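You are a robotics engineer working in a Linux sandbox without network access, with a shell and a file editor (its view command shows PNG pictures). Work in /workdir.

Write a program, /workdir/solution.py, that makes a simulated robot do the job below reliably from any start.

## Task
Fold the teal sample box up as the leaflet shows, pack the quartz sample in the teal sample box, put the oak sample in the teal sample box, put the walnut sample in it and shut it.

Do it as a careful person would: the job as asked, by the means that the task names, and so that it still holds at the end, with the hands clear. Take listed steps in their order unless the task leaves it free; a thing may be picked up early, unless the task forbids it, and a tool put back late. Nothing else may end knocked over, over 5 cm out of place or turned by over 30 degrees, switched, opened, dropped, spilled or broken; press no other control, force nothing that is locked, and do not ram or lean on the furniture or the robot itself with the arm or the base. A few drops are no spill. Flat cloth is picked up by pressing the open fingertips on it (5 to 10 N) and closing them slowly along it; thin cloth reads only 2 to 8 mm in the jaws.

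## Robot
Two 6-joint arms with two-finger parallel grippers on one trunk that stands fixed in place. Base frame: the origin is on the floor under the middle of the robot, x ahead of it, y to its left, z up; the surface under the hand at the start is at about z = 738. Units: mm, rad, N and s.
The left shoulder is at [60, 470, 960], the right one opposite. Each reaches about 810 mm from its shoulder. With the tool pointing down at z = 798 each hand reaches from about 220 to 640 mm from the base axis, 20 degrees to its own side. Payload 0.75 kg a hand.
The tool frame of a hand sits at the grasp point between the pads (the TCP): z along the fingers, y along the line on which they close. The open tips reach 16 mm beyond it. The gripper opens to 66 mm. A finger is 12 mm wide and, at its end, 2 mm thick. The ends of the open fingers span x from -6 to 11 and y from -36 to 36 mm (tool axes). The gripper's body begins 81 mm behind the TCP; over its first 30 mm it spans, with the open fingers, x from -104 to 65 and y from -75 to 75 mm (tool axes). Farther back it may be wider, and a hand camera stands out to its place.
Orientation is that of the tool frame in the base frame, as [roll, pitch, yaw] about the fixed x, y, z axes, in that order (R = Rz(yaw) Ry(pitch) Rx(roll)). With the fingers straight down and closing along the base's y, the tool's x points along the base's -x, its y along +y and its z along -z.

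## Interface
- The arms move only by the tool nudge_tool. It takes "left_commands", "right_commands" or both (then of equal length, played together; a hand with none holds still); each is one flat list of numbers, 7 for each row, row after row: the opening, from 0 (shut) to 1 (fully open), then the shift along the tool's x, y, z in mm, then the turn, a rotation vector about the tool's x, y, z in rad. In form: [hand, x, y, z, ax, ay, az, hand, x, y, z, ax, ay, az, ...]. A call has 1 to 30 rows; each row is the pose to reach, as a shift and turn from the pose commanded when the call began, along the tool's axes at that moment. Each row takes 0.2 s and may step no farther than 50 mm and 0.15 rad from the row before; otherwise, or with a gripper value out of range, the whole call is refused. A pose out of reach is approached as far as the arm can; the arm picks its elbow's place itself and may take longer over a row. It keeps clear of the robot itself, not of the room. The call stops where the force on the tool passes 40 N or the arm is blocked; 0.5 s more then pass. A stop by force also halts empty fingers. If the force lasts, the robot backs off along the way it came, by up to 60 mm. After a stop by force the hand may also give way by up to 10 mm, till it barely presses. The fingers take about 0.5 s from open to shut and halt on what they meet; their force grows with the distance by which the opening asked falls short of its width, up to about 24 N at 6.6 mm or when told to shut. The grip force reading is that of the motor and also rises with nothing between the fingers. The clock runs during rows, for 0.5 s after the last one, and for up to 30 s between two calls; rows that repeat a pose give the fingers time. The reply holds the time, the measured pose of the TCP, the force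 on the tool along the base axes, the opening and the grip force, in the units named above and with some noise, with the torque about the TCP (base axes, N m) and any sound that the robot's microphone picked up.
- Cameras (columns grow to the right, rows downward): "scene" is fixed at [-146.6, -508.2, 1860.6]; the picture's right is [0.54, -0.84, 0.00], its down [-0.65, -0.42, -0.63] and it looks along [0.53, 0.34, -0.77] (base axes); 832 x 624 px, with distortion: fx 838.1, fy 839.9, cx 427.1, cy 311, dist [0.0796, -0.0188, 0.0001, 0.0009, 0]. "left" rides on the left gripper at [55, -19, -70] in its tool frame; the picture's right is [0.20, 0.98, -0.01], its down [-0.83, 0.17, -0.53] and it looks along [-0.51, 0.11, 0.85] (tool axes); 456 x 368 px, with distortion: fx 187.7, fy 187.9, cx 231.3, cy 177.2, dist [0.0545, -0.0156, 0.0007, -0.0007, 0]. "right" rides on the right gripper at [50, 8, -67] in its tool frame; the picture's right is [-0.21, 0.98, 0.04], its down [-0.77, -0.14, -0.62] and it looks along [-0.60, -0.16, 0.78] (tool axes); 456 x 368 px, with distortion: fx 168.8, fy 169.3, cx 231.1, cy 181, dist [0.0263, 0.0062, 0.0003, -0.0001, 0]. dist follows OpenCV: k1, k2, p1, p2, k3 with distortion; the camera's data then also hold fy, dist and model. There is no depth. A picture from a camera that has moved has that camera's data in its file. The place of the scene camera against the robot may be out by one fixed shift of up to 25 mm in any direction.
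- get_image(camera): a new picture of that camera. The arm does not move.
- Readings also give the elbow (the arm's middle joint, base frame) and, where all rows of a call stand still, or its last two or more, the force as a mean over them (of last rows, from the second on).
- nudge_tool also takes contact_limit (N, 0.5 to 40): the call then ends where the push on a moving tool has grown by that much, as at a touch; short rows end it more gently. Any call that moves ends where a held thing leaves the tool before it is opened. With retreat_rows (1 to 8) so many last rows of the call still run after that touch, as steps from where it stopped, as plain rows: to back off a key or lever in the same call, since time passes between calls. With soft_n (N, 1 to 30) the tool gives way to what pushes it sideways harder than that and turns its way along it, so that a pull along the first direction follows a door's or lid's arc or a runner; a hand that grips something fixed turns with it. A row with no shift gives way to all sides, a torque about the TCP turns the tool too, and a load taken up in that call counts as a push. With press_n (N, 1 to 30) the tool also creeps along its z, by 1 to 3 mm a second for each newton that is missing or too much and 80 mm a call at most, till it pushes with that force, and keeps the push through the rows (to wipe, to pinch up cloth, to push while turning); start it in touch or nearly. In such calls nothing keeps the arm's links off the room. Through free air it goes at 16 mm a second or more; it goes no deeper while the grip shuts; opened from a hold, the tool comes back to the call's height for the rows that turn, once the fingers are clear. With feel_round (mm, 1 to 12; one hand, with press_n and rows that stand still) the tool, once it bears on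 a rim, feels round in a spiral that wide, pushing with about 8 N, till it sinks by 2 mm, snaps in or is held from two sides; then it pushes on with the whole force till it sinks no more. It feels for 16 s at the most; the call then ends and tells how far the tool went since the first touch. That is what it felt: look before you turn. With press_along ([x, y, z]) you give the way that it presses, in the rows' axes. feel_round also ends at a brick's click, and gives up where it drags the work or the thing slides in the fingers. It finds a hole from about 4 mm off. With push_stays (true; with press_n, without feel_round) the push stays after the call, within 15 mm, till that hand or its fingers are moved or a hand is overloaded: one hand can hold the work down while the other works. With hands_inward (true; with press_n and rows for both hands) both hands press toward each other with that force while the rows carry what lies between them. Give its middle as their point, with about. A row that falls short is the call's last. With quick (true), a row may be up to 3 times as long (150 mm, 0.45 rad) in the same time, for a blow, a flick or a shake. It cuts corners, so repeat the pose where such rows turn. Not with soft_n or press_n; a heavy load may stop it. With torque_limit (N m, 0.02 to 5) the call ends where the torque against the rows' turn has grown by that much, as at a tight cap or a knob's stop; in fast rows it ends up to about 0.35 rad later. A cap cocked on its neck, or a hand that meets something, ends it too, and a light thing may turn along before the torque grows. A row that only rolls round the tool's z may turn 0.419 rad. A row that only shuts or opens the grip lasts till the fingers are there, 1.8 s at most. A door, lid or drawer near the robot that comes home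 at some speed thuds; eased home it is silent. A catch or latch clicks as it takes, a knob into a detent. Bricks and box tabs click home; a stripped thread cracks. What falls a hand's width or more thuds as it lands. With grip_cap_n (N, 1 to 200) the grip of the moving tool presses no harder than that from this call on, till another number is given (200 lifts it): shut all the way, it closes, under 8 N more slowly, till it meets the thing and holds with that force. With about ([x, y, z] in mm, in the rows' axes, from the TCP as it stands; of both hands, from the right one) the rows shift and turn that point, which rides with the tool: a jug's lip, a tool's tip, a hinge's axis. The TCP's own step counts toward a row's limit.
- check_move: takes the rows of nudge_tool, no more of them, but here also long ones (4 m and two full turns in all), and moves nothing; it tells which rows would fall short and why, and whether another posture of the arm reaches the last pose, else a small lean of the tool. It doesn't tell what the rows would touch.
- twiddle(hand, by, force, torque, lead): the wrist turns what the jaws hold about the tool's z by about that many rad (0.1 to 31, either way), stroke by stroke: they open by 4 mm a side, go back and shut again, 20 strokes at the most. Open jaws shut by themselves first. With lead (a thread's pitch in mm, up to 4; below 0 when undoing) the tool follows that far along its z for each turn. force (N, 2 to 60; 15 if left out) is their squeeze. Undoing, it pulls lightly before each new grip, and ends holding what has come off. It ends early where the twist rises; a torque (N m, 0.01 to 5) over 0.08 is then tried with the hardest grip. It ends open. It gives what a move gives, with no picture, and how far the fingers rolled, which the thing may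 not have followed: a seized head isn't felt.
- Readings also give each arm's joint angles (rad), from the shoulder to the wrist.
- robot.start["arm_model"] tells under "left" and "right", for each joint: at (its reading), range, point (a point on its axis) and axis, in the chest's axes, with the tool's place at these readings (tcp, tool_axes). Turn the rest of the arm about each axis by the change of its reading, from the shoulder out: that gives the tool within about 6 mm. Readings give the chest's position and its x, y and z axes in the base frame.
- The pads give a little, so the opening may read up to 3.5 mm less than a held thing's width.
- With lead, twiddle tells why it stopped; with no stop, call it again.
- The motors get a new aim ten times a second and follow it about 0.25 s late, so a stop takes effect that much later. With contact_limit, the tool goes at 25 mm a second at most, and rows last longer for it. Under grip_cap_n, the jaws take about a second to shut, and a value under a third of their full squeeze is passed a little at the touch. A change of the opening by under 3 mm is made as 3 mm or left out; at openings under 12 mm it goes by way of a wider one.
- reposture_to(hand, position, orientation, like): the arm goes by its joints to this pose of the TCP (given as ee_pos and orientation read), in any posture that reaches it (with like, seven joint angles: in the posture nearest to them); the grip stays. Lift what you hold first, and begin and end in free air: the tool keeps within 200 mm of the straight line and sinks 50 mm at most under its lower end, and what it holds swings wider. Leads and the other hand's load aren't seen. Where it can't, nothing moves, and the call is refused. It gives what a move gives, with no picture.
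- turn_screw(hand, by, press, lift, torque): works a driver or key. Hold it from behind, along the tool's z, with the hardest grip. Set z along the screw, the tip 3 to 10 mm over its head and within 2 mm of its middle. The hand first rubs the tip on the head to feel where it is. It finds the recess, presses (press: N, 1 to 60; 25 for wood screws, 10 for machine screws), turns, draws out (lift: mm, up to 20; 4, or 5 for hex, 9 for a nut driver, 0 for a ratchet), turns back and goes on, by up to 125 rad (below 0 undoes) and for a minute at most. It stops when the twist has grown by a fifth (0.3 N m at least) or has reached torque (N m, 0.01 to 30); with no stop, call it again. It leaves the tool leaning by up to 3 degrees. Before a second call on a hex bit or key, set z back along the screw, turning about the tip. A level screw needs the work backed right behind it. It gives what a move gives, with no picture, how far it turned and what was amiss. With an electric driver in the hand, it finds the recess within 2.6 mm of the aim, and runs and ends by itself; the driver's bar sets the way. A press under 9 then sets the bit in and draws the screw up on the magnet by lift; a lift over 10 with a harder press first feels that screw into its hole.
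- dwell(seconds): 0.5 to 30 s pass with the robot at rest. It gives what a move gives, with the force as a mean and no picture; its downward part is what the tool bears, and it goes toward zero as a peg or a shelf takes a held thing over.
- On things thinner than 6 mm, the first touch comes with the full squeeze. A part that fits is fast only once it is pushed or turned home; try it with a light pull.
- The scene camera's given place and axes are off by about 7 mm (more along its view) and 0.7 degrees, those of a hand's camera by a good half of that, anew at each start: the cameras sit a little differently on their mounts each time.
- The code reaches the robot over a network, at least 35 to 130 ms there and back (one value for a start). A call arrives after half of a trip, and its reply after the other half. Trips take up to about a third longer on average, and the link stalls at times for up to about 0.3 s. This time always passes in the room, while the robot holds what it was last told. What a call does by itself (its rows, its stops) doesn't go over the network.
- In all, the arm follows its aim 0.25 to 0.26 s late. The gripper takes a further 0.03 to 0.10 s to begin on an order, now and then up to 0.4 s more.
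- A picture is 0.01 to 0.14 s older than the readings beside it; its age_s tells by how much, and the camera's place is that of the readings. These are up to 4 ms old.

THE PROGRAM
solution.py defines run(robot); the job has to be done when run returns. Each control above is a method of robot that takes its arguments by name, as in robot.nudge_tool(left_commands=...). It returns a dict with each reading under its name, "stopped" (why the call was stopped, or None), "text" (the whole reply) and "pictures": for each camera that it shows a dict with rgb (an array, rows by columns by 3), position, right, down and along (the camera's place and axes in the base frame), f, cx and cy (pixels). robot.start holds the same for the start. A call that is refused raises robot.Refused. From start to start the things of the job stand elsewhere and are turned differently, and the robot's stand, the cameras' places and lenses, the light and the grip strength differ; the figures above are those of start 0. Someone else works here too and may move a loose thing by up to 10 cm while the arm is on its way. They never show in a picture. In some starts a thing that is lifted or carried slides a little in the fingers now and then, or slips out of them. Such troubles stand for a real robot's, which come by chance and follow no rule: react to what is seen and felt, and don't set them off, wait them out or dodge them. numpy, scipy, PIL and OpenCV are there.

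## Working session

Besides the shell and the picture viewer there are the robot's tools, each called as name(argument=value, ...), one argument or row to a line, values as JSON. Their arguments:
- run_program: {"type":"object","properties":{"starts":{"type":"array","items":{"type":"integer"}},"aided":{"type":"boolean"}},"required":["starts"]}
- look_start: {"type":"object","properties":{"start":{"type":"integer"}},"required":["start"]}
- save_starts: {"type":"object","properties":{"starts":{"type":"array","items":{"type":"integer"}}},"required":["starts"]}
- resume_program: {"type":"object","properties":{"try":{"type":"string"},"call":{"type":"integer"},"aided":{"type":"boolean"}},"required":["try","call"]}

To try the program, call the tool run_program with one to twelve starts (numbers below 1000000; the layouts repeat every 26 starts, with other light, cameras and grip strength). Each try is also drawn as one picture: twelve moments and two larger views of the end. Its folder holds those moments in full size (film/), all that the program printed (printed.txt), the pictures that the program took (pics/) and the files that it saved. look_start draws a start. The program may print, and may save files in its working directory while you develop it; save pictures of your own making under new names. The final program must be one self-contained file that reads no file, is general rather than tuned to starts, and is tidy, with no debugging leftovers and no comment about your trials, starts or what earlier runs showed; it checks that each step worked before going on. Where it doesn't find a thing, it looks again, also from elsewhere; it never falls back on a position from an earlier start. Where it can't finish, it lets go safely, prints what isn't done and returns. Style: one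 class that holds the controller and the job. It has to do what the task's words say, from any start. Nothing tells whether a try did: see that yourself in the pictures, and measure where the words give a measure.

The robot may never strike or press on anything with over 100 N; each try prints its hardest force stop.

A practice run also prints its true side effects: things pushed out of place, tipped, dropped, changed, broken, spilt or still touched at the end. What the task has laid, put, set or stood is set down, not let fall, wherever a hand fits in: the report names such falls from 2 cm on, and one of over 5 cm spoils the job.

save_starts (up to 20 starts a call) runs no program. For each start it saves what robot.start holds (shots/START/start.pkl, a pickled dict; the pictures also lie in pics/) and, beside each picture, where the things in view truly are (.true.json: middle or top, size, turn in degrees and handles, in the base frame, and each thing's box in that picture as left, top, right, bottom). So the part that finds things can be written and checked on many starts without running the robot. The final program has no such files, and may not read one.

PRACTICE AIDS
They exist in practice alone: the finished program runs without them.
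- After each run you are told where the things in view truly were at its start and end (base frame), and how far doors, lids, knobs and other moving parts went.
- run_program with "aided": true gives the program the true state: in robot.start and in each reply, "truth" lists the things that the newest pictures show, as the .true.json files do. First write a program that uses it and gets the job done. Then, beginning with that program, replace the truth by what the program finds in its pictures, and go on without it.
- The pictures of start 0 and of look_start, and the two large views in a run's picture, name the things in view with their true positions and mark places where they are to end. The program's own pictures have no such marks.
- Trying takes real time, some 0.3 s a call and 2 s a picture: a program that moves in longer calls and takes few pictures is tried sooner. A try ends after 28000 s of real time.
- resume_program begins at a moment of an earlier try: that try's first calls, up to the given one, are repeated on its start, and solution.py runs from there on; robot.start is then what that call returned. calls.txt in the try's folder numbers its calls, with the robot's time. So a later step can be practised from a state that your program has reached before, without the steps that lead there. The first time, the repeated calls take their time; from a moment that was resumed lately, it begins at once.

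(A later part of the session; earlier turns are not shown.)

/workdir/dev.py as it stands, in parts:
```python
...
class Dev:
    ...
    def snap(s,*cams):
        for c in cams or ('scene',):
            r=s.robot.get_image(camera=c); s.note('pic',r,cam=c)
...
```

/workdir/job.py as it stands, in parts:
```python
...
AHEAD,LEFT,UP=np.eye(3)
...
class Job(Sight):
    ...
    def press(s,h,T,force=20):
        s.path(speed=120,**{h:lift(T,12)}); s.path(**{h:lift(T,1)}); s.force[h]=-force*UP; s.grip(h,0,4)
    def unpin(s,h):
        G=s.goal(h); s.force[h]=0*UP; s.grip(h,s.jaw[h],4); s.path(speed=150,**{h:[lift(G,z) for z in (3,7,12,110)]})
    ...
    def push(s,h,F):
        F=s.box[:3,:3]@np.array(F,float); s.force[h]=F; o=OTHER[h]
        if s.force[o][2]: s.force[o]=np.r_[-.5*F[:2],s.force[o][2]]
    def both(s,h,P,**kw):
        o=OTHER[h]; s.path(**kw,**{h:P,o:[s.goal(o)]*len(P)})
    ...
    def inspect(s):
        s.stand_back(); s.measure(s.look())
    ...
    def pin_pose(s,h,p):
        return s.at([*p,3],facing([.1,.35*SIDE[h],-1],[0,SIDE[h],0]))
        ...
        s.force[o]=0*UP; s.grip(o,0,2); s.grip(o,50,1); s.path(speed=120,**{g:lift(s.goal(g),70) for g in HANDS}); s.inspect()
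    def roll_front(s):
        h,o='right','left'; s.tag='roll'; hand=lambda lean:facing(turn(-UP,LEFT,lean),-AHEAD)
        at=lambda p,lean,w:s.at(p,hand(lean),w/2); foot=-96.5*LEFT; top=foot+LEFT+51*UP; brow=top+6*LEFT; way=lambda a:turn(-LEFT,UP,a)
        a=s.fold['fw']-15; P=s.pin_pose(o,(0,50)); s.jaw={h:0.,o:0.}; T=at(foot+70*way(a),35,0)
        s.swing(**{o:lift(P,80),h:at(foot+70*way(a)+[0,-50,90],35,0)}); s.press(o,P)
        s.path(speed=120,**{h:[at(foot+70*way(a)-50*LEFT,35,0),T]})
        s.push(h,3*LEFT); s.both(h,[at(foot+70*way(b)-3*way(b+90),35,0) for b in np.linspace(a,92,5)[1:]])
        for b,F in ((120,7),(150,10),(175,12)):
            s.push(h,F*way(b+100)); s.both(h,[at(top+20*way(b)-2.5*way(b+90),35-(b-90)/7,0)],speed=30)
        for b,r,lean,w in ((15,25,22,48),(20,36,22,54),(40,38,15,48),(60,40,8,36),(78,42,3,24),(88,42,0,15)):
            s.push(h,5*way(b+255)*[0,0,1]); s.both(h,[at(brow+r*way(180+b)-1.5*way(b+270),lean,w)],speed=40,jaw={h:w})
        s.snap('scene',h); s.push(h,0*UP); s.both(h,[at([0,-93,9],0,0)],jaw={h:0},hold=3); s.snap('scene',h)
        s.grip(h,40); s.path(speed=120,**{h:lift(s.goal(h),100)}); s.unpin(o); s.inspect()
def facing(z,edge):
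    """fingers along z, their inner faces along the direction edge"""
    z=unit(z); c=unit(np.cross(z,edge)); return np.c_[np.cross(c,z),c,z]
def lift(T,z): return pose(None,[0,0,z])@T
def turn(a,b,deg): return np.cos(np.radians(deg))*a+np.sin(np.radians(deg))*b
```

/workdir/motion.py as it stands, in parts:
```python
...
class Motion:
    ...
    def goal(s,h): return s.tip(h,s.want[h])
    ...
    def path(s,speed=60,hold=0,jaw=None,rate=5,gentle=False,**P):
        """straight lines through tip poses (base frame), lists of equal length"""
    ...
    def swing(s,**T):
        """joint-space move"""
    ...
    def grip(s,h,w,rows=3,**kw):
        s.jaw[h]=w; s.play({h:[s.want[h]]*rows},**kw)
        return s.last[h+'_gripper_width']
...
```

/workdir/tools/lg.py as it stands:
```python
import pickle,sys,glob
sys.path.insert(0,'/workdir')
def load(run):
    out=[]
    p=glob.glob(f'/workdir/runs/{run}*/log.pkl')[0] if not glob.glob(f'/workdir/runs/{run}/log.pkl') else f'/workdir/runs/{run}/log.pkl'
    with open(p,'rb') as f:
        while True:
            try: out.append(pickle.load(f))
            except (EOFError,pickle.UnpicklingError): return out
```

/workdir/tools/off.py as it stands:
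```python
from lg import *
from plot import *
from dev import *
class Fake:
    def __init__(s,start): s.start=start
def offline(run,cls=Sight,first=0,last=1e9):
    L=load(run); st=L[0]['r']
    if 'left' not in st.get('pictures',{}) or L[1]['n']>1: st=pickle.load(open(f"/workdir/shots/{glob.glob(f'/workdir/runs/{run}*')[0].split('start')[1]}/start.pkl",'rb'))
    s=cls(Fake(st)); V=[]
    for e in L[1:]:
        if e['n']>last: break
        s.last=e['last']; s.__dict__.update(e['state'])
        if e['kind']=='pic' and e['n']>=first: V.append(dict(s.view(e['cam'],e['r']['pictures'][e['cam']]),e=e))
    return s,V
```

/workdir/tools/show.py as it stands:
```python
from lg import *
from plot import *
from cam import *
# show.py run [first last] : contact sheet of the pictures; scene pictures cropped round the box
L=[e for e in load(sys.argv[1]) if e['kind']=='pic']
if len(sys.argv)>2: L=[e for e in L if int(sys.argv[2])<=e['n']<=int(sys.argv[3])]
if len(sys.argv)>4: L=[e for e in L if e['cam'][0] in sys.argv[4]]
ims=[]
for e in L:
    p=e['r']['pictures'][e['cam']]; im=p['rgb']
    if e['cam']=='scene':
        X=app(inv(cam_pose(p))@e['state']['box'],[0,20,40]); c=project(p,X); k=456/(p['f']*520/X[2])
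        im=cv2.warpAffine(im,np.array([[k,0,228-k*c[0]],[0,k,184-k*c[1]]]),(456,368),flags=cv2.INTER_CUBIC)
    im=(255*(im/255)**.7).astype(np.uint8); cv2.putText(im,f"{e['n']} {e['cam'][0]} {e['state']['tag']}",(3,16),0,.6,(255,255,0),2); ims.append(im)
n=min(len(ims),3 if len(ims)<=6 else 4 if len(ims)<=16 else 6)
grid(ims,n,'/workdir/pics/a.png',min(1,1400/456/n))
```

```bash
cd /workdir && cat sight.py && cat v.sh && ls tools && ls | head -50
```

```text
from motion import *
from scipy.ndimage import map_coordinates
def both(half): return half+[(-x,y) for x,y in half[::-1]]
PANELS={'base':(None,0,0,both([(91.5,-96.5),(91.5,96.6)])),
 'fw':('base',(0,-96.5),(0,-1),both([(92.5,-147.5),(92.5,-96.5)])),
 'wt':('fw',(0,-147.5),(0,-1),both([(89,-154.5),(89,-147.5)])),
 'iw':('wt',(0,-154.5),(0,-1),both([(33,-204.5),(34,-207.4),(66,-207.4),(67,-204.5),(85.6,-204.5),(88.5,-154.5)])),
 'bw':('base',(0,96.6),(0,1),both([(90.5,96.6),(90.5,147.7)])),
 'lid':('bw',(0,147.7),(0,1),both([(87,147.7),(87,330.7)])),
 'flap':('lid',(0,330.7),(0,1),both([(80.9,330.7),(69.1,373)]))}
for n,k in (('L',-1),('R',1)):
    m=lambda P:[(k*x,y) for x,y in P][::k]
    PANELS[n+'s']=('base',(k*91.5,0),(k,0),m([(91.5,-93),(142.5,-93),(142.5,93),(91.5,93)]))
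    PANELS[n+'fe']=(n+'s',(0,-93),(0,-1),m([(94.3,-153.2),(131,-153),(140.4,-133.7),(140.6,-93),(94.3,-93)]))
    PANELS[n+'be']=(n+'s',(0,93),(0,1),m([(94.3,93),(140.6,93),(140,132.5),(130.5,151.3),(94.3,151.6)]))
    PANELS[n+'w']=('lid',(k*87,0),(k,0),m([(87,154),(99.8,158.2),(111.2,169.8),(120.1,184),(128,200),(128,306.8),(87,323)]))
CORNER=np.array([8.7,32.6,16.])
CAMERAS=('scene',*HANDS)
def tealness(rgb):
    c=rgb.astype(np.float32); return (c[...,1]+.4*c[...,2]-1.4*c[...,0])/(c.sum(-1)+30)
def twist(x): return pose(rotmat(x[3:6]*1e-3),x[:3])
class Sight(Motion):
    def __init__(s,robot):
        super().__init__(robot)
        s.cal={'scene':np.zeros(7),'left':np.zeros(16),'right':np.zeros(16)}
        m=np.zeros((3600,2400),np.uint8)
        for _,_,_,P in PANELS.values(): cv2.fillPoly(m,[np.int32(np.round((np.array(P)+[300,370])*4))],1)
        for x in (-68,33): m[int((370-91.5)*4):(370-87)*4,(300+x)*4:(335+x)*4]=0
        s.outline=(cv2.distanceTransform(1-m,cv2.DIST_L2,0)-cv2.distanceTransform(m,cv2.DIST_L2,0))[::4,::4]/4+.12
    def look(s,*cams):
        views=[]
        for c in cams or CAMERAS:
            r=s.robot.get_image(camera=c); s.note('pic',r,cam=c); views.append(s.view(c,r['pictures'][c]))
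        return views
    def view(s,c,p):
        v=dict(p,cam=c)
        if c in HANDS:
            q=read_q(s.last,c); T=cam_pose(p)@inv(s.mount[c]); F=fk(c,q); J=jac(c,q)*np.repeat([1,200],3)[:,None]
            v['q']=q+np.linalg.solve(J.T@J+400*np.eye(6),J.T@np.r_[T[:3,3]-F[:3,3],200*rotvec(T[:3,:3]@F[:3,:3].T)])
        rgb=cv2.GaussianBlur(p['rgb'].astype(np.float32),(0,0),.6); t=tealness(cv2.GaussianBlur(rgb,(0,0),.8))
        v['teal']=t>.15; v['wood']=(t<-.02)&(rgb[...,0]>60)
        grow=lambda m,n:cv2.dilate(m.astype(np.float32),np.ones((n,n)))
        near=v['wood']&(grow(v['teal'],15)>0); v['rim']=np.zeros((0,3))
        if near.sum()>50:
            w=unit(np.median(rgb[near],0)); d=np.median(rgb[v['teal']],0); a=rgb@(d-w*(d@w)); a=a/np.maximum(grow(cv2.blur(a,(3,3)),7),1)-.5
            ok=(grow(v['teal'],5)>0)&(grow(v['wood'],7)>0); uv=[]
            for dy,dx in ((0,1),(1,0)):
                b=np.roll(a,(-dy,-dx),(0,1)); y,x=np.nonzero((ok&(a*b<0))[2:-2,2:-2]); y+=2; x+=2
                u=a[y,x]/(a[y,x]-b[y,x]); uv.append(np.c_[x+dx*u,y+dy*u])
            uv=np.vstack(uv)
            if len(uv)>40: v['rim']=rays(p,uv[::3])
        return v
    def corners(s,h,v,rgb):
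        """where the outer corners of the open fingertips show in a hand's picture"""
        out=[]; grey=cv2.GaussianBlur(rgb.astype(np.float32)[...,1],(0,0),.5)
        for k in (1,-1):
            c,end,back=project(v,app(inv(s.mount[h]),(CORNER+[[0,0,0],[-8,0,0],[4,6,-16]])*[1,k,1])); d=unit(unit(c-back)+unit(c-end)); n=np.array([-d[1],d[0]])
            for size in (30,14,8):
                A,B=np.meshgrid(*[np.linspace(-size,size,121)]*2,indexing='ij'); G=np.float32(c+A[...,None]*d+B[...,None]*n)
                g=cv2.remap(grey,G[...,0],G[...,1],cv2.INTER_LINEAR); dark=np.percentile(g[:20],15)
                lab=cv2.connectedComponents(np.uint8(g<.5*(dark+np.median(g[90:,30:91]))))[1]; m=lab==np.bincount(lab[:20].ravel(),minlength=2)[1:].argmax()+1
                a,b=(A+.5*B)[m].max(),(A-.5*B)[m].max(); c=c+d*(a+b)/2+n*(a-b)
            out.append(c)
        return np.array(out)
    def eye(s,v,x=None):
        c=v['cam']; x=s.cal[c] if x is None else x
        return (pose(None,x[13:])@fk(c,v['q']+x[7:13]*1e-3)@s.mount[c] if c in HANDS else cam_pose(v))@twist(x)
    def rough(s,views):
        """pose of the flat blank by matching its shape on a map of the table"""
        M=sum(rectify(dict(v,rgb=np.float32(v['teal'])-.7*np.float32(v['wood'])),inv(s.eye(v)),(-200,1100),(-900,1000),8.,s.box[2,3]) for v in views)
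        X,Y=np.meshgrid(*[np.arange(-400,401,8.)]*2,indexing='ij'); best=[]
        for a in np.radians(np.arange(-180,180,4)):
            c,n=np.cos(a),np.sin(a); T=map_coordinates(s.outline,[c*Y-n*X+370,c*X+n*Y+300],order=0,cval=9)<0
            _,top,_,(j,i)=cv2.minMaxLoc(cv2.matchTemplate(M,np.float32(T),cv2.TM_CCORR)); best.append((top/T.sum(),a,200+8*i,-500+8*j))
        top,a,x,y=max(best)
        return pose(rz(a),[x,y,s.box[2,3]]),top
    def misfit(s,v,T):
        """how far (px) the teal rim in a view lies from the flat blank's outline; T: camera in box frame"""
        D=v['rim']@T[:3,:3].T; k=(1.5-T[2,3])/np.minimum(D[:,2],-.05); P=T[:2,3]+k[:,None]*D[:,:2]
        return map_coordinates(s.outline,[P[:,1]+370,P[:,0]+300],order=1,mode='nearest',output=float)/(k/v['f']+.5)
    def descend(s,f,x,spread,scales,mean=0):
        for c in scales:
            r=f(x); J=np.array([f(x+e*.2)-f(x-e*.2) for e in np.eye(len(x))]).T/.4
            w=1/(1+(r/c)**2)**2/(c*c*4); H=J.T@(J*w[:,None])+np.diag(1/spread**2)
            x=x-np.linalg.solve(H,J.T@(w*r)+(x-mean)/spread**2)
        return x
    def calibrate(s,views,scales=(8,6,4,3,2,2,1.5,1.5,1.5)):
        tips={h:[(V[0],s.corners(h,V[0],np.mean([v['rgb'] for v in V],0)))] for h in HANDS for V in [[v for v in views if v['cam']==h]]}
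        views=[v for v in views if len(v['rim'])]; B=s.box; part={'scene':slice(4,11),'left':slice(11,27),'right':slice(27,43)}
        box=lambda x:B@pose(rz(x[3]*1e-3),x[:3]); memo={}
        def f(x):
            out=[]
            for c in CAMERAS:
                key=(c,*x[:4],*x[part[c]])
                if key not in memo: memo[key]=[s.misfit(v,inv(box(x))@s.eye(v,x[part[c]]))-x[part[c]][6] for v in views if v['cam']==c]+[
                    np.tile(np.ravel(project(v,app(inv(s.mount[c]@twist(x[part[c]])),CORNER*[[1,1,1],[1,-1,1]]))-uv)*.1,1000) for v,uv in tips.get(c,[])]
                out+=memo[key]
            return np.concatenate(out)
        spread=np.array([1e3]*4+[20]*3+[10]*3+[.3]+([4]*3+[6]*3+[.3]+[30]*3+[60]*3+[4]*3)*2,float)
        x=s.descend(f,np.r_[np.zeros(4),np.concatenate([s.cal[c] for c in CAMERAS])],spread,scales)
        s.box=box(x); s.cal={c:x[part[c]] for c in CAMERAS}; s.off={h:s.cal[h][7:13]*1e-3 for h in HANDS}; s.shift={h:s.cal[h][13:] for h in HANDS}; s.floor=s.box[2,3]+8
        return [np.mean(abs(s.misfit(v,inv(s.box)@s.eye(v)))<1) for v in views]
    def overview(s):
        s.swing(**{h:pose(orient(0,0,90+20*SIDE[h]),[270,-200*SIDE[h],1080]) for h in HANDS})
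        return s.look()
    def find_blank(s):
        s.box=pose(None,[0,0,740.]); views=s.overview(); s.box,top=s.rough(views)
        s.calibrate(views,(40,30,25,20,15,12,10,8,6,4,3,2,2))
        return s.survey(views,((90,35,40,260),(90,15,90,190),(130,25,170,260)))
    def survey(s,views,stands=((130,25,170,260),(20,30,140,240),(90,15,90,190),(90,35,40,260),(30,10,-10,240),(0,0,90,300))):
        for az,tilt,yaz,far in stands:
            T={}
            for h in HANDS:
                k=SIDE[h]; R=orient(k*az,tilt,90+k*(yaz-90)); aim=app(s.box,[0,-110 if k>0 else 260,0])
                p=aim-R@app(s.mount[h]@pose(),far*unit([0,-.3,1])); p[0]=np.clip(p[0],280,500); p[2]=max(p[2],s.box[2,3]+110)
                mid=app(s.box,[0,75,0])[1]; p[1]=mid-k*max(k*(mid-p[1]),150)
                w=p-215*R[:,2]-SHOULDER[h]; p-=w*max(0,1-560/np.linalg.norm(w)); T[h]=pose(R,p)
            s.swing(**T); views+=s.look(*HANDS)
        return s.calibrate(views)
    def locate(s,views,scales=(20,14,10,7,5,3,2,1.5,1.5)):
        views=[v for v in views if len(v['rim'])]; B=s.box; E=[s.eye(v) for v in views]
        box=lambda x:B@pose(rz(x[2]*1e-3),[*x[:2],0])
        f=lambda x:np.concatenate([s.misfit(v,inv(box(x))@e)-s.cal[v['cam']][6] for v,e in zip(views,E)])
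        x=s.descend(f,np.zeros(3),np.full(3,1e3),scales); s.box=box(x)
        return np.mean(abs(f(x))<1.5)
#!/bin/bash
# v.sh [first last cams]: log of the newest run and its contact sheet
r=$(ls -d /workdir/runs/*/ | sort -V | tail -1); r=$(basename $r); echo $r
awk -v a=${1:-0} -v b=${2:-99999} '{if($1+0>0)n=$1+0; if(n>=a&&n<=b)print}' /workdir/runs/$r/log.txt | cut -c1-700
cd /workdir/tools; python3 show.py $r ${1:-0} ${2:-99999} $3 2>&1 | tail -1
__pycache__
a1.py
a2.py
a3.py
a4.py
a5.py
a6.py
a7.py
b1.py
b2.py
b3.py
b4.py
b5.py
b6.py
b7.py
b8.py
bb.py
cal.pkl
cc.py
ff.py
geom0.py
k1.py
k2.pkl
k2.py
k3.py
lg.py
off.py
pk.py
plot.py
r1.py
show.py
top.py
top2.py
__pycache__
cam.py
dev.py
dev0.py
job.py
job_old.py
kin.py
motion.py
pics
runs
shots
sight.py
solution.py
start0
tools
v.sh
va.sh
```

```bash
cd /workdir && python3 - <<'E'
import re
t=open('job.py').read()
a=t.index("    def roll_front(s):"); b=t.index("def facing")
new='''    def roll_front(s,r=21):
        h,o='right','left'; s.tag='roll'; hand=lambda lean:facing(turn(-UP,LEFT,lean),-AHEAD)
        at=lambda p,lean,w=40:s.at(p,hand(lean),w/2); foot=-96.5*LEFT; top=foot+LEFT+51*UP; brow=top+6*LEFT; way=lambda a:turn(-LEFT,UP,a)
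        a=s.fold['fw']-15; P=s.pin_pose(o,(0,50)); s.jaw={h:40.,o:0.}; start=foot+(58+r)*way(a)
        s.swing(**{o:lift(P,80),h:at(start+[0,-50,90],35)}); s.press(o,P)
        s.path(speed=120,**{h:[at(start-50*LEFT,35),at(start,35)]})
        s.push(h,3*LEFT); s.both(h,[at(foot+(58+r)*way(b)-3*way(b+90),35) for b in np.linspace(a,92,5)[1:]])
        for b,F in ((120,7),(150,9),(165,10),(180,11)):
            s.push(h,F*way(b+95)); s.both(h,[at(top+(7+r)*way(b)-2.5*way(b+90),35-(b-90)/7)],speed=30)
        s.snap(h)
        for b,lean in ((15,22),(30,20),(45,15),(60,10),(75,5),(88,0)):
            p=brow+r*way(180+b)-1.5*way(b+270); w=(p[1]+98)/np.cos(np.radians(lean))+3-b/15
            s.push(h,11*way(b+260)*UP+2*LEFT); s.both(h,[at(p,lean,w)],speed=20,jaw={h:w})
        s.snap('scene',h); s.grip(h,0,3); s.grip(h,14,2); s.both(h,[at([0,-93,9],0,0)],speed=30); s.push(h,0*UP); s.grip(h,0,3); s.snap('scene',h)
        s.grip(h,40); s.path(speed=120,**{h:lift(s.goal(h),100)}); s.unpin(o); s.inspect()
'''
open('job.py','w').write(t[:a]+new+t[b:])
E
```

```text
(no output)
```

resume_program(
  try="047_start19",
  call=293,
  aided=true,
)

```text
start 19: the program ran to its end; ended at 471 s after 14 calls; force stops 1, the hardest at 40 N; side effects: sample box is still touched; sample box inner is still touched; picture: runs/050_start19/film.png
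truly, at the start (base frame, mm): teal sample box middle [288.0, -67.0, 750.0], turned 15.0 degrees; quartz sample middle [581.0, -213.0, 759.0], turned -159.0 degrees; teal sample box inside top [288.0, -65.0, 752.0], turned 15.0 degrees; oak sample middle [245.0, -330.0, 759.0], turned 161.0 degrees; walnut sample middle [474.0, -443.0, 759.0], turned 27.0 degrees; teal sample box right side middle [402.0, -37.0, 750.0], turned to 0.0 degrees (shut 90.0, open 0.0); teal sample box right back ear middle [370.0, 81.0, 750.0], turned to 0.0 degrees (shut 90.0, open 0.0); teal sample box back wall middle [257.0, 51.0, 750.0], turned to -0.0 degrees (shut 90.0, open 0.0); teal sample box right front ear middle [433.0, -156.0, 750.0], turned to -0.0 degrees (shut 90.0, open 0.0); teal sample box front wall middle [319.0, -185.0, 750.0], turned to -0.0 degrees (shut 90.0, open 0.0); teal sample box left side middle [175.0, -97.0, 750.0], turned to 0.0 degrees (shut 90.0, open 0.0); teal sample box right lid wing middle [330.0, 195.0, 750.0], turned to 0.0 degrees (shut 90.0, open 0.0); teal sample box wall top middle [327.0, -213.0, 750.0], turned to -0.0 degrees (shut 90.0, open 0.0); teal sample box lid middle [227.0, 165.0, 750.0], turned to 0.0 degrees (shut 90.0, open 0.0); teal sample box inner wall middle [334.0, -241.0, 750.0], turned to 0.0 degrees (shut 90.0, open 0.0); teal sample box left front ear middle [206.0, -215.0, 750.0], turned to -0.0 degrees (shut 90.0, open 0.0)
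truly, at the end (base frame, mm): teal sample box middle [429.0, 9.0, 750.0], turned 0.0 degrees; quartz sample middle [581.0, -213.0, 759.0], turned -159.0 degrees; teal sample box inside top [429.0, 10.0, 752.0], turned 0.0 degrees; oak sample middle [245.0, -330.0, 759.0], turned 161.0 degrees; walnut sample middle [474.0, -443.0, 759.0], turned 27.0 degrees; teal sample box wall top middle [429.0, -83.0, 803.0], turned to 55.8 degrees (shut 90.0, open 0.0); teal sample box inner wall middle [429.0, -56.0, 804.0], turned to 34.2 degrees (shut 90.0, open 0.0); teal sample box front wall middle [429.0, -87.0, 776.0], turned to 91.5 degrees (shut 90.0, open 0.0); teal sample box back wall middle [429.0, 131.0, 750.0], turned to 0.0 degrees (shut 90.0, open 0.0); teal sample box right side middle [523.0, 9.0, 776.0], turned to 84.5 degrees (shut 90.0, open 0.0); teal sample box left side middle [335.0, 9.0, 776.0], turned to 83.7 degrees (shut 90.0, open 0.0); teal sample box left back ear middle [329.0, 130.0, 775.0], turned to -11.7 degrees (shut 90.0, open 0.0); teal sample box right back ear middle [535.0, 128.0, 775.0], turned to -24.3 degrees (shut 90.0, open 0.0); teal sample box lid middle [429.0, 248.0, 750.0], turned to -0.0 degrees (shut 90.0, open 0.0); teal sample box right lid wing middle [536.0, 252.0, 750.0], turned to 0.0 degrees (shut 90.0, open 0.0); teal sample box left lid wing middle [322.0, 251.0, 750.0], turned to 0.1 degrees (shut 90.0, open 0.0)
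truly, parts that move: teal sample box right side turns from 90 (shut) to 0 (open) degrees: 0 at the start, 0 to 85.8 on the way, 84.5 at the end; teal sample box right back ear turns from 90 (shut) to 0 (open) degrees: 0 at the start, -24.3 to 0 on the way, -24.3 at the end; teal sample box back wall turns from 90 (shut) to 0 (open) degrees: -0 at the start, -0 to -0 on the way, 0 at the end; teal sample box right front ear turns from 90 (shut) to 0 (open) degrees: -0 at the start, -0 to 122.8 on the way, 107.9 at the end; teal sample box front wall turns from 90 (shut) to 0 (open) degrees: -0 at the start, -0 to 92.4 on the way, 91.5 at the end; teal sample box left side turns from 90 (shut) to 0 (open) degrees: 0 at the start, 0 to 83.7 on the way, 83.7 at the end; teal sample box right lid wing turns from 90 (shut) to 0 (open) degrees: 0 at the start, 0 to 0 on the way, 0 at the end; teal sample box wall top turns from 90 (shut) to 0 (open) degrees: -0 at the start, -0 to 55.8 on the way, 55.8 at the end
```

```bash
cd /workdir && ./v.sh
```

```text
050_start19
restored [ 0.1 -0.1 -0.1] [0.3 0.  0.1]
294 roll L(0 49 82.0|0 -1 -1|w0 F5 -6 -11) R(1 -229 121.9|1 0 1|w40 F-1 -1 2) Rs=86 Ls=80 Lbe=-12 wt=9 Rbe=-24 fw=48 Rfe=86 Lfe=78
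295 roll L(1 50 14.9|1 0 0|w0 F2 -3 -11)
296 roll L(1 50 3.2|1 0 -1|w0 F3 -4 -12)
297 roll L(1 50 2.7|1 0 -1|w0 F0 0 -27)
298 roll R(1 -179 31.2|1 0 0|w40 F6 6 -8)
299 roll R(-1 -111 69.5|-1 2 2|w40 F4 7 -6) iw=2 fw=90 Rfe=90 Lfe=90
300 roll L(1 50 2.7|1 0 -1|w0 F1 -5 -29) R(-3 -100 64.3|-3 1 -2|w39 F2 7 -10) wt=24 iw=10 fw=92 Lfe=99 Rfe=119
301 roll R(-3 -90 54.9|-3 0 -3|w40 F2 6 -8) wt=56 Lfe=104 Rfe=122
302 roll L(1 50 2.6|1 0 -1|w0 F0 -2 -27) R(-3 -89 52.2|-3 -2 0|w39 F9 12 -25) iw=22 Ls=82
303 roll L(1 50 2.5|1 0 -1|w0 F0 0 -26) R(-2 -89 50.0|-2 -3 4|w40 F13 14 -29) wt=51 iw=37 Rfe=119
305 roll R(-2 -86 50.2|-2 -2 9|w33 F16 21 -40) Rfe=115
306 roll L(1 50 2.9|0 0 0|w0 F2 -2 -10) R(-1 -84 51.5|0 0 0|w30 F2 3 -10) wt=56 iw=34 Rfe=108 Ls=84 !stopped in row 2 (right hand): the force on the tool passed its limit at 40 N (the readings are from after the stop); the commanded pose is now the measured one
9999 EXC Halt('stopped in row 2 (right hand): the force on the tool passed its limit at 40 N (the readings are from after the stop); the commanded pose is now the measured one') [('run', 6), ('roll_front', 124), ('both', 52), ('path', 122), ('play', 102)]
```

```bash
cd /workdir && python3 - <<'E'
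t=open('job.py').read()
t=t.replace('''        for b,F in ((120,7),(150,9),(165,10),(180,11)):
            s.push(h,F*way(b+95)); s.both(h,[at(top+(7+r)*way(b)-2.5*way(b+90),35-(b-90)/7)],speed=30)
''','''        for b,F in ((120,(0,5,-4)),(145,(0,3.5,-7)),(147,(0,-1,-7)),(155,(0,-2,-9)),(168,(0,-2,-10)),(180,(0,-2,-10))):
            s.push(h,F); s.both(h,[at(top+(7+r)*way(b)-2.5*way(b+90),35-(b-90)/7)],speed=20,rate=2)
''')
t=t.replace("s.push(h,11*way(b+260)*UP+2*LEFT)","s.push(h,11*way(b+260)*UP-2*LEFT*(1-b/45))")
open('job.py','w').write(t)
E
```

```text
(no output)
```

resume_program(
  try="047_start19",
  call=293,
  aided=true,
)

```text
start 19: the program ran to its end; ended at 498 s after 35 calls; force stops 0; side effects: none; picture: runs/051_start19/film.png
truly, at the start (base frame, mm): teal sample box middle [288.0, -67.0, 750.0], turned 15.0 degrees; quartz sample middle [581.0, -213.0, 759.0], turned -159.0 degrees; teal sample box inside top [288.0, -65.0, 752.0], turned 15.0 degrees; oak sample middle [245.0, -330.0, 759.0], turned 161.0 degrees; walnut sample middle [474.0, -443.0, 759.0], turned 27.0 degrees; teal sample box right side middle [402.0, -37.0, 750.0], turned to 0.0 degrees (shut 90.0, open 0.0); teal sample box right back ear middle [370.0, 81.0, 750.0], turned to 0.0 degrees (shut 90.0, open 0.0); teal sample box back wall middle [257.0, 51.0, 750.0], turned to -0.0 degrees (shut 90.0, open 0.0); teal sample box right front ear middle [433.0, -156.0, 750.0], turned to -0.0 degrees (shut 90.0, open 0.0); teal sample box front wall middle [319.0, -185.0, 750.0], turned to -0.0 degrees (shut 90.0, open 0.0); teal sample box left side middle [175.0, -97.0, 750.0], turned to 0.0 degrees (shut 90.0, open 0.0); teal sample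 box right lid wing middle [330.0, 195.0, 750.0], turned to 0.0 degrees (shut 90.0, open 0.0); teal sample box wall top middle [327.0, -213.0, 750.0], turned to -0.0 degrees (shut 90.0, open 0.0); teal sample box lid middle [227.0, 165.0, 750.0], turned to 0.0 degrees (shut 90.0, open 0.0); teal sample box inner wall middle [334.0, -241.0, 750.0], turned to 0.0 degrees (shut 90.0, open 0.0); teal sample box left front ear middle [206.0, -215.0, 750.0], turned to -0.0 degrees (shut 90.0, open 0.0)
truly, at the end (base frame, mm): teal sample box middle [428.0, 8.0, 750.0], turned 0.0 degrees; quartz sample middle [581.0, -213.0, 759.0], turned -159.0 degrees; teal sample box inside top [428.0, 10.0, 752.0], turned 0.0 degrees; oak sample middle [245.0, -330.0, 759.0], turned 161.0 degrees; walnut sample middle [474.0, -443.0, 759.0], turned 27.0 degrees; teal sample box inner wall middle [428.0, -99.0, 809.0], turned to 71.1 degrees (shut 90.0, open 0.0); teal sample box wall top middle [428.0, -120.0, 794.0], turned to 28.9 degrees (shut 90.0, open 0.0); teal sample box left front ear middle [363.0, -88.0, 779.0], turned to 83.1 degrees (shut 90.0, open 0.0); teal sample box front wall middle [428.0, -104.0, 771.0], turned to 52.2 degrees (shut 90.0, open 0.0); teal sample box left back ear middle [329.0, 130.0, 775.0], turned to -11.7 degrees (shut 90.0, open 0.0); teal sample box back wall middle [429.0, 130.0, 750.0], turned to 0.0 degrees (shut 90.0, open 0.0); teal sample box lid middle [429.0, 247.0, 750.0], turned to -0.0 degrees (shut 90.0, open 0.0); teal sample box left side middle [335.0, 8.0, 776.0], turned to 84.5 degrees (shut 90.0, open 0.0); teal sample box right back ear middle [534.0, 127.0, 775.0], turned to -24.3 degrees (shut 90.0, open 0.0); teal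 sample box left lid wing middle [322.0, 251.0, 750.0], turned to 0.1 degrees (shut 90.0, open 0.0); teal sample box right side middle [521.0, 8.0, 776.0], turned to 86.6 degrees (shut 90.0, open 0.0)
truly, parts that move: teal sample box right side turns from 90 (shut) to 0 (open) degrees: 0 at the start, 0 to 87.7 on the way, 86.6 at the end; teal sample box right back ear turns from 90 (shut) to 0 (open) degrees: 0 at the start, -24.3 to 0 on the way, -24.3 at the end; teal sample box back wall turns from 90 (shut) to 0 (open) degrees: -0 at the start, -0 to 0.1 on the way, 0 at the end; teal sample box right front ear turns from 90 (shut) to 0 (open) degrees: -0 at the start, -0 to 114.7 on the way, 89.9 at the end; teal sample box front wall turns from 90 (shut) to 0 (open) degrees: -0 at the start, -0 to 91.9 on the way, 52.2 at the end; teal sample box left side turns from 90 (shut) to 0 (open) degrees: 0 at the start, 0 to 87.7 on the way, 84.5 at the end; teal sample box right lid wing turns from 90 (shut) to 0 (open) degrees: 0 at the start, 0 to 0 on the way, 0 at the end; teal sample box wall top turns from 90 (shut) to 0 (open) degrees: -0 at the start, -0 to 58 on the way, 28.9 at the end
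```

```bash
cd /workdir && ./v.sh
```

```text
051_start19
restored [ 0.1 -0.1 -0.1] [0.3 0.  0.1]
294 roll L(1 49 82.3|1 -1 -1|w0 F3 -3 -7) R(0 -230 121.7|0 0 1|w40 F-2 -1 3) Rs=86 Ls=80 wt=9 Lbe=-12 Rbe=-24 fw=48 Rfe=86 Lfe=78
295 roll L(1 50 14.3|1 0 -1|w0 F5 -6 -14)
296 roll L(1 49 3.5|1 -1 0|w0 F4 -5 -14)
297 roll L(1 50 2.9|1 0 -1|w0 F0 -1 -28)
298 roll R(1 -179 31.2|1 0 0|w40 F9 8 -5)
299 roll R(-2 -110 69.2|-2 3 2|w40 F5 7 -8) iw=2 fw=90 Rfe=90 Lfe=91
300 roll L(1 50 2.8|1 0 -1|w0 F2 -5 -31) R(-1 -100 65.3|-1 1 -1|w39 F0 5 -8) wt=24 iw=10 Rfe=110 Lfe=97
301 roll R(-1 -93 59.4|-1 -1 -1|w40 F4 9 -16) wt=37 iw=21 fw=92 Rfe=115
302 roll L(1 50 2.8|1 0 -1|w0 F1 -1 -29) R(-1 -92 58.6|-1 -1 -1|w40 F5 5 -14)
303 roll R(-1 -91 55.9|-1 -2 0|w40 F7 7 -22) iw=33 Rfe=112
304 roll R(0 -91 50.1|0 -4 -1|w40 F6 5 -21) wt=33 iw=58 Rfe=108
305 roll R(1 -90 49.0|1 -4 3|w40 F10 11 -29) iw=62
307 roll R(2 -87 41.0|2 -2 0|w34 F5 5 -23) wt=30 iw=88 Rfe=96 Lfe=93 Ls=82
308 roll R(2 -84 36.9|2 0 0|w32 F0 0 -15) wt=32 iw=94 Rfe=92
309 roll R(2 -86 34.8|2 0 1|w26 F1 2 -18) wt=34 iw=102 fw=90 Lfe=90
310 roll R(2 -88 33.5|2 0 2|w22 F1 3 -15) wt=37 iw=109 Rfe=90 Ls=85
311 roll R(2 -90 32.1|2 -1 2|w17 F1 3 -9) wt=42 iw=116
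312 roll L(1 50 2.7|1 0 -1|w0 F0 -2 -26) R(2 -92 31.1|2 -1 1|w11 F0 3 -7) wt=48 iw=123 Ls=87
315 roll R(2 -94 31.0|2 -2 1|w8 F2 5 -8) wt=55
316 roll R(1 -92 31.4|1 0 1|w14 F2 4 -9) wt=47 iw=118
317 roll R(3 -91 14.3|3 2 5|w15 F5 7 -16) iw=122
318 roll R(3 -93 11.8|3 0 3|w8 F5 6 -13) wt=58 Rs=88
321 roll R(2 -91 11.1|2 2 2|w40 F4 5 -13) iw=111 wt=45
322 roll R(3 -92 109.6|3 1 1|w40 F0 0 2) iw=71 wt=29 fw=52 Ls=84
323 roll L(1 49 3.0|1 -1 -1|w0 F1 -2 -12)
324 roll L(0 49 112.4|0 -1 -2|w0 F-4 5 9)
325 roll L(-19 155 150.1|1 0 0|w66 F-2 2 1) R(-19 -95 151.8|1 0 2|w66 F0 1 -1)
   fold {'fw': 52, 'wt': 29, 'iw': 71, 'Ls': 84, 'Lfe': 83, 'Lbe': -12, 'Rs': 87, 'Rfe': 90, 'Rbe': -24} box [434.9   5.5 748.7] -0.4
328 MARK
```

```bash
cd /workdir/tools && python3 - <<'E'
from lg import load
E=load('050_start19')
for e in E[-3:-1]: print(e['r']['text']); print('--')
E
cat cc.py
```

```text
t: 470.0
left_ee_pos: [432.1, 71.3, 765.2]
left_orientation: [-3.074, -0.319, -1.555]
left_ft_force: [2.0, 0.8, 21.6]
left_wrist_torque: [0.12, 0.04, -0.01]
left_gripper_width: 0.0
left_grip_force: 24.5
left_joint angles: [0.756, 0.768, 0.0, 1.447, 0.29, 0.672, 2.149]
left_elbow: [243.1, 297.9, 1133.9]
right_ee_pos: [431.0, -86.5, 813.7]
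right_orientation: [2.75, -0.042, 3.129]
right_ft_force: [-18.1, -21.0, 27.3]
right_wrist_torque: [0.57, 0.07, 0.29]
right_gripper_width: 32.9
right_grip_force: 0.1
right_joint angles: [0.682, 0.672, 0.0, 1.461, 0.443, 0.834, 0.431]
right_elbow: [241.0, -322.9, 1158.0]
left joints allow a turn about the tool's z of: [5.061, -0.873]
right joints allow a turn about the tool's z of: [2.618, -3.491]
chest position: [-0.9, -0.5, 960.0]
chest axes: [[1.0, 0.0, 0.0009], [0.0, 1.0, 0.0003], [-0.0009, -0.0003, 1.0]]
--
t: 471.2
left_ee_pos: [431.8, 70.8, 765.6]
left_orientation: [-3.079, -0.325, -1.555]
left_ft_force: [-0.2, 1.1, 4.5]
left_wrist_torque: [0.01, -0.1, 0.03]
left_gripper_width: 0.0
left_grip_force: 23.7
left_joint angles: [0.754, 0.768, 0.0, 1.447, 0.3, 0.674, 2.138]
left_elbow: [243.1, 297.9, 1133.9]
right_ee_pos: [431.6, -84.0, 815.0]
right_orientation: [2.773, -0.031, 3.131]
right_ft_force: [2.7, 2.3, 3.0]
right_wrist_torque: [-0.05, 0.15, 0.14]
right_gripper_width: 30.0
right_grip_force: 0.0
right_joint angles: [0.695, 0.675, 0.0, 1.44, 0.403, 0.846, 0.468]
right_elbow: [240.0, -319.9, 1156.9]
left joints allow a turn about the tool's z of: [5.061, -0.873]
right joints allow a turn about the tool's z of: [2.618, -3.491]
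chest position: [-0.4, -0.1, 960.0]
chest axes: [[1.0, 0.0001, 0.0003], [-0.0001, 1.0, 0.0], [-0.0003, 0.0, 1.0]]
stops so far: 1, the hardest at 40 N
stopped in row 2 (right hand): the force on the tool passed its limit at 40 N (the readings are from after the stop); the commanded pose is now the measured one
--
from off import *
# cc.py run hand a b : lowest corners of both fingers in box frame, joints
run,h,a,b=sys.argv[1:5]; L=load(run); s,_=offline(run,Job,first=1e9,last=0)
for e in L[1:]:
    if e['kind']=='move' and int(a)<=e['n']<=int(b):
        s.last=e['last']; s.__dict__.update(e['state']); T=inv(s.box)@s.tip(h); w=s.last[h+'_gripper_width']/2-.4
        print(e['n'],*[app(T,[-4.5*np.sign(T[2,0]),k*w,0]) for k in (1,-1)],'z',T[:3,2]*100,'q',(s.joints(h)*57.3).round().astype(int),'F',s.felt(h),{SHORT[t['name'][16:]]:t['now'] for t in s.last.get('truth',[]) if 'now' in t and SHORT[t['name'][16:]] in sys.argv[5:]})
```

View /workdir/pics/a.png

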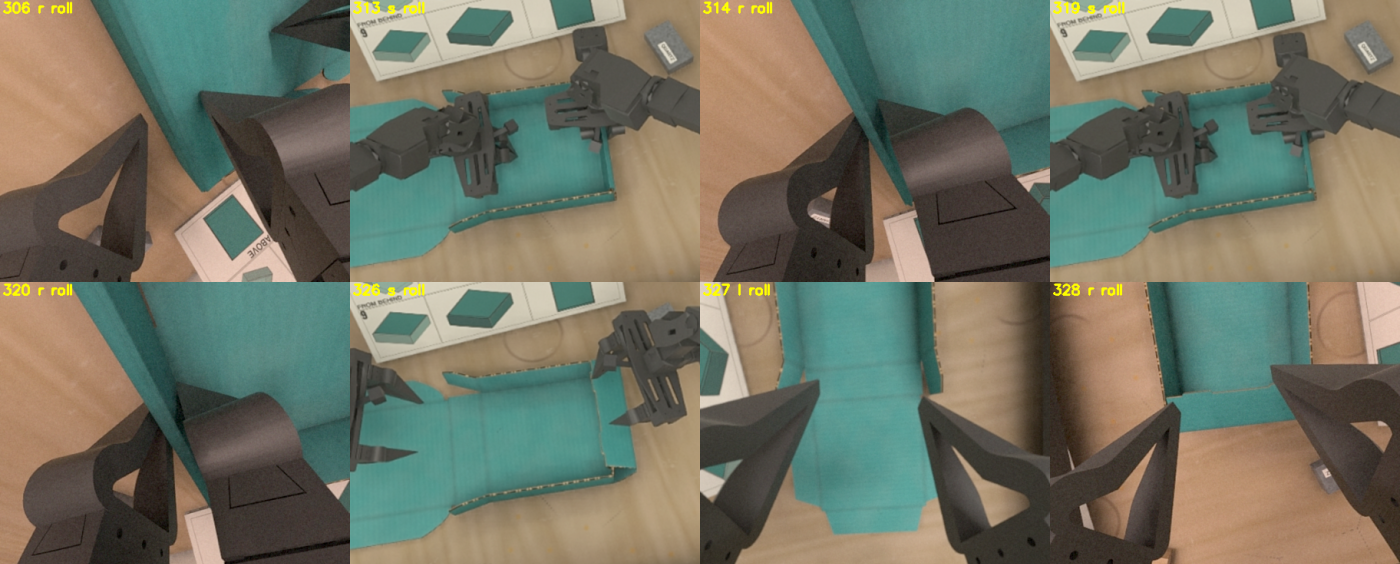

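```bash
cd /workdir && python3 - <<'E'
t=open('job.py').read()
a=t.index("    def roll_front(s"); b=t.index("def facing")
new='''    def roll_front(s,r=12):
        h,o='right','left'; s.tag='roll'; hand=lambda lean:facing(turn(-UP,LEFT,lean),-AHEAD)
        at=lambda p,lean,w=30:s.at(p,hand(lean),w/2); foot=-96.5*LEFT; top=foot+LEFT+51*UP; brow=top+6*LEFT; way=lambda a:turn(-LEFT,UP,a)
        a=s.fold['fw']-15; P=s.pin_pose(o,(0,50)); s.jaw={h:30.,o:0.}; start=foot+(58+r)*way(a)
        s.swing(**{o:lift(P,80),h:at(start+[0,-50,90],35)}); s.press(o,P)
        s.path(speed=120,**{h:[at(start-50*LEFT,35),at(start,35)]})
        s.push(h,3*LEFT); s.both(h,[at(foot+(58+r)*way(b)-3*way(b+90),35) for b in np.linspace(a,92,5)[1:]])
        for b,F in ((110,(0,9,-3)),(130,(0,9,-7)),(150,(0,6,-11)),(165,(0,2,-14)),(180,(0,-2,-16))):
            s.push(h,F); s.both(h,[at(top+(7+r)*way(b)-2.5*way(b+90),35-(b-90)/7)],speed=20,rate=2)
        s.snap(h)
        for b,lean in ((15,22),(30,20),(45,15),(60,10),(75,5),(88,0)):
            p=brow+(r+b/10)*way(180+b)-1.5*way(b+270); w=(p[1]+98)/np.cos(np.radians(lean))+3-b/15
            s.push(h,(18-b/10)*way(b+260)*UP-3*LEFT*(1-b/45)); s.both(h,[at(p,lean,w)],speed=20,jaw={h:w})
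        s.snap('scene',h); s.grip(h,0,3); s.grip(h,14,2); s.both(h,[at([0,-93,9],0,0)],speed=30); s.push(h,0*UP); s.grip(h,0,3); s.snap('scene',h)
        s.grip(h,40); s.path(speed=120,**{h:lift(s.goal(h),100)}); s.unpin(o); s.inspect()
'''
open('job.py','w').write(t[:a]+new+t[b:])
E
```

```text
(no output)
```

resume_program(
  try="047_start19",
  call=293,
  aided=true,
)

```text
start 19: the program ran to its end; ended at 474 s after 16 calls; force stops 1, the hardest at 40 N; side effects: sample box is still touched; sample box inner is still touched; picture: runs/052_start19/film.png
truly, at the start (base frame, mm): teal sample box middle [288.0, -67.0, 750.0], turned 15.0 degrees; quartz sample middle [581.0, -213.0, 759.0], turned -159.0 degrees; teal sample box inside top [288.0, -65.0, 752.0], turned 15.0 degrees; oak sample middle [245.0, -330.0, 759.0], turned 161.0 degrees; walnut sample middle [474.0, -443.0, 759.0], turned 27.0 degrees; teal sample box right side middle [402.0, -37.0, 750.0], turned to 0.0 degrees (shut 90.0, open 0.0); teal sample box right back ear middle [370.0, 81.0, 750.0], turned to 0.0 degrees (shut 90.0, open 0.0); teal sample box back wall middle [257.0, 51.0, 750.0], turned to -0.0 degrees (shut 90.0, open 0.0); teal sample box right front ear middle [433.0, -156.0, 750.0], turned to -0.0 degrees (shut 90.0, open 0.0); teal sample box front wall middle [319.0, -185.0, 750.0], turned to -0.0 degrees (shut 90.0, open 0.0); teal sample box left side middle [175.0, -97.0, 750.0], turned to 0.0 degrees (shut 90.0, open 0.0); teal sample box right lid wing middle [330.0, 195.0, 750.0], turned to 0.0 degrees (shut 90.0, open 0.0); teal sample box wall top middle [327.0, -213.0, 750.0], turned to -0.0 degrees (shut 90.0,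 open 0.0); teal sample box lid middle [227.0, 165.0, 750.0], turned to 0.0 degrees (shut 90.0, open 0.0); teal sample box inner wall middle [334.0, -241.0, 750.0], turned to 0.0 degrees (shut 90.0, open 0.0); teal sample box left front ear middle [206.0, -215.0, 750.0], turned to -0.0 degrees (shut 90.0, open 0.0)
truly, at the end (base frame, mm): teal sample box middle [429.0, 9.0, 750.0], turned 0.0 degrees; quartz sample middle [581.0, -213.0, 759.0], turned -159.0 degrees; teal sample box inside top [429.0, 11.0, 752.0], turned 0.0 degrees; oak sample middle [245.0, -330.0, 759.0], turned 161.0 degrees; walnut sample middle [474.0, -443.0, 759.0], turned 27.0 degrees; teal sample box wall top middle [430.0, -82.0, 802.0], turned to 75.0 degrees (shut 90.0, open 0.0); teal sample box inner wall middle [430.0, -54.0, 805.0], turned to 9.1 degrees (shut 90.0, open 0.0); teal sample box front wall middle [430.0, -87.0, 776.0], turned to 91.6 degrees (shut 90.0, open 0.0); teal sample box back wall middle [429.0, 132.0, 750.0], turned to 0.0 degrees (shut 90.0, open 0.0); teal sample box left front ear middle [363.0, -72.0, 778.0], turned to 114.0 degrees (shut 90.0, open 0.0); teal sample box right side middle [523.0, 10.0, 776.0], turned to 85.3 degrees (shut 90.0, open 0.0); teal sample box left side middle [336.0, 9.0, 776.0], turned to 85.4 degrees (shut 90.0, open 0.0); teal sample box left back ear middle [330.0, 130.0, 775.0], turned to -11.7 degrees (shut 90.0, open 0.0); teal sample box right back ear middle [534.0, 129.0, 775.0], turned to -24.3 degrees (shut 90.0, open 0.0); teal sample box lid middle [428.0, 249.0, 750.0], turned to -0.0 degrees (shut 90.0, open 0.0); teal sample box right lid wing middle [535.0, 253.0, 750.0], turned to 0.0 degrees (shut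 90.0, open 0.0)
truly, parts that move: teal sample box right side turns from 90 (shut) to 0 (open) degrees: 0 at the start, 0 to 85.8 on the way, 85.3 at the end; teal sample box right back ear turns from 90 (shut) to 0 (open) degrees: 0 at the start, -24.3 to 0 on the way, -24.3 at the end; teal sample box back wall turns from 90 (shut) to 0 (open) degrees: -0 at the start, -0 to -0 on the way, 0 at the end; teal sample box right front ear turns from 90 (shut) to 0 (open) degrees: -0 at the start, -0 to 136.8 on the way, 114.8 at the end; teal sample box front wall turns from 90 (shut) to 0 (open) degrees: -0 at the start, -0 to 93.4 on the way, 91.6 at the end; teal sample box left side turns from 90 (shut) to 0 (open) degrees: 0 at the start, 0 to 85.4 on the way, 85.4 at the end; teal sample box right lid wing turns from 90 (shut) to 0 (open) degrees: 0 at the start, 0 to 0 on the way, 0 at the end; teal sample box wall top turns from 90 (shut) to 0 (open) degrees: -0 at the start, -0 to 75 on the way, 75 at the end
```

```bash
cd /workdir && ./v.sh 299
```

```text
052_start19
299 roll L(1 50 2.5|1 0 -1|w0 F1 -3 -28) R(0 -108 62.8|0 2 1|w30 F5 8 -9) wt=11 fw=90 Rfe=90 Lfe=92
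300 roll L(1 50 2.4|1 0 -2|w0 F0 -5 -27) R(-1 -100 62.9|-1 4 1|w29 F0 8 -10) wt=22 iw=8 Lfe=99 Rfe=117
301 roll R(-1 -94 59.4|-1 5 0|w29 F1 9 -14) wt=38 iw=10 fw=93 Lfe=106 Rfe=137
302 roll L(2 50 2.4|2 0 -2|w0 F-2 -1 -24) R(-1 -90 55.1|-1 4 -1|w30 F0 5 -13) wt=55 Lfe=108
303 roll R(-1 -90 52.5|-1 2 0|w30 F4 6 -25) wt=64 Lfe=112 Rfe=128 Rs=84 Ls=82
304 roll L(2 50 2.5|2 0 -2|w0 F-2 2 -27) R(-1 -89 51.9|-1 1 4|w30 F8 7 -35) wt=69 Rfe=121
306 roll R(-1 -88 52.0|-1 0 8|w26 F12 11 -40) wt=72 Rfe=115 Ls=84
307 roll R(-1 -88 52.0|-1 0 11|w25 F14 15 -46) Lfe=114
308 roll L(2 50 2.9|0 0 0|w0 F2 -3 -12) R(0 -86 53.2|0 0 0|w22 F1 1 -8) wt=75 !stopped in row 3 (right hand): the force on the tool passed its limit at 40 N (the readings are from after the stop); the commanded pose is now the measured one
9999 EXC Halt('stopped in row 3 (right hand): the force on the tool passed its limit at 40 N (the readings are from after the stop); the commanded pose is now the measured one') [('run', 6), ('roll_front', 124), ('both', 52), ('path', 122), ('play', 102)]
```

```bash
cd /workdir && python3 - <<'E'
t=open('job.py').read()
a=t.index("    def roll_front(s"); b=t.index("def facing")
new='''    def roll_front(s,r=12):
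        h,o='right','left'; s.tag='roll'; hand=lambda lean:facing(turn(-UP,LEFT,lean),-AHEAD)
        at=lambda p,lean,w=30:s.at(p,hand(lean),w/2); foot=-96.5*LEFT; top=foot+LEFT+51*UP; brow=top+6*LEFT; way=lambda a:turn(-LEFT,UP,a)
        a=s.fold['fw']-15; P=s.pin_pose(o,(0,50)); s.jaw={h:30.,o:0.}; start=foot+(58+r)*way(a)
        s.swing(**{o:lift(P,80),h:at(start+[0,-50,90],35)}); s.press(o,P)
        s.path(speed=120,**{h:[at(start-50*LEFT,35),at(start,35)]})
        s.push(h,3*LEFT); s.both(h,[at(foot+(58+r)*way(b)-3*way(b+90),35) for b in np.linspace(a,92,5)[1:]])
        for b,F in ((110,(0,9,-3)),(130,(0,9,-7)),(150,(0,6,-11)),(165,(0,2,-14)),(180,(0,-2,-16))):
            s.push(h,F); s.both(h,[at(top+(7+r)*way(b)-2.5*way(b+90),35-(b-90)/7)],speed=20,rate=2)
        for k in range(3):
            for b,F,y in ((150,(0,-1,-3),-3),(150,(0,-1,-3),-8),(165,(0,-2,-12),-5),(180,(0,-3,-16),-3)):
                s.push(h,F); s.both(h,[at(top+y*LEFT+(7+r)*way(b)-2.5*way(b+90),35-(b-90)/7)],speed=20,rate=3)
        s.snap(h)
        for b,lean in ((15,22),(30,20),(45,15),(60,10),(75,5),(88,0)):
            p=brow+(r+b/10)*way(180+b)-1.5*way(b+270); w=(p[1]+98)/np.cos(np.radians(lean))+3-b/15
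            s.push(h,(18-b/10)*way(b+260)*UP-3*LEFT*(1-b/45)); s.both(h,[at(p,lean,w)],speed=20,jaw={h:w})
        s.snap('scene',h); s.grip(h,0,3); s.grip(h,14,2); s.both(h,[at([0,-93,9],0,0)],speed=30); s.push(h,0*UP); s.grip(h,0,3); s.snap('scene',h)
        s.grip(h,40); s.path(speed=120,**{h:lift(s.goal(h),100)}); s.unpin(o); s.inspect()
'''
open('job.py','w').write(t[:a]+new+t[b:])
E
```

```text
(no output)
```

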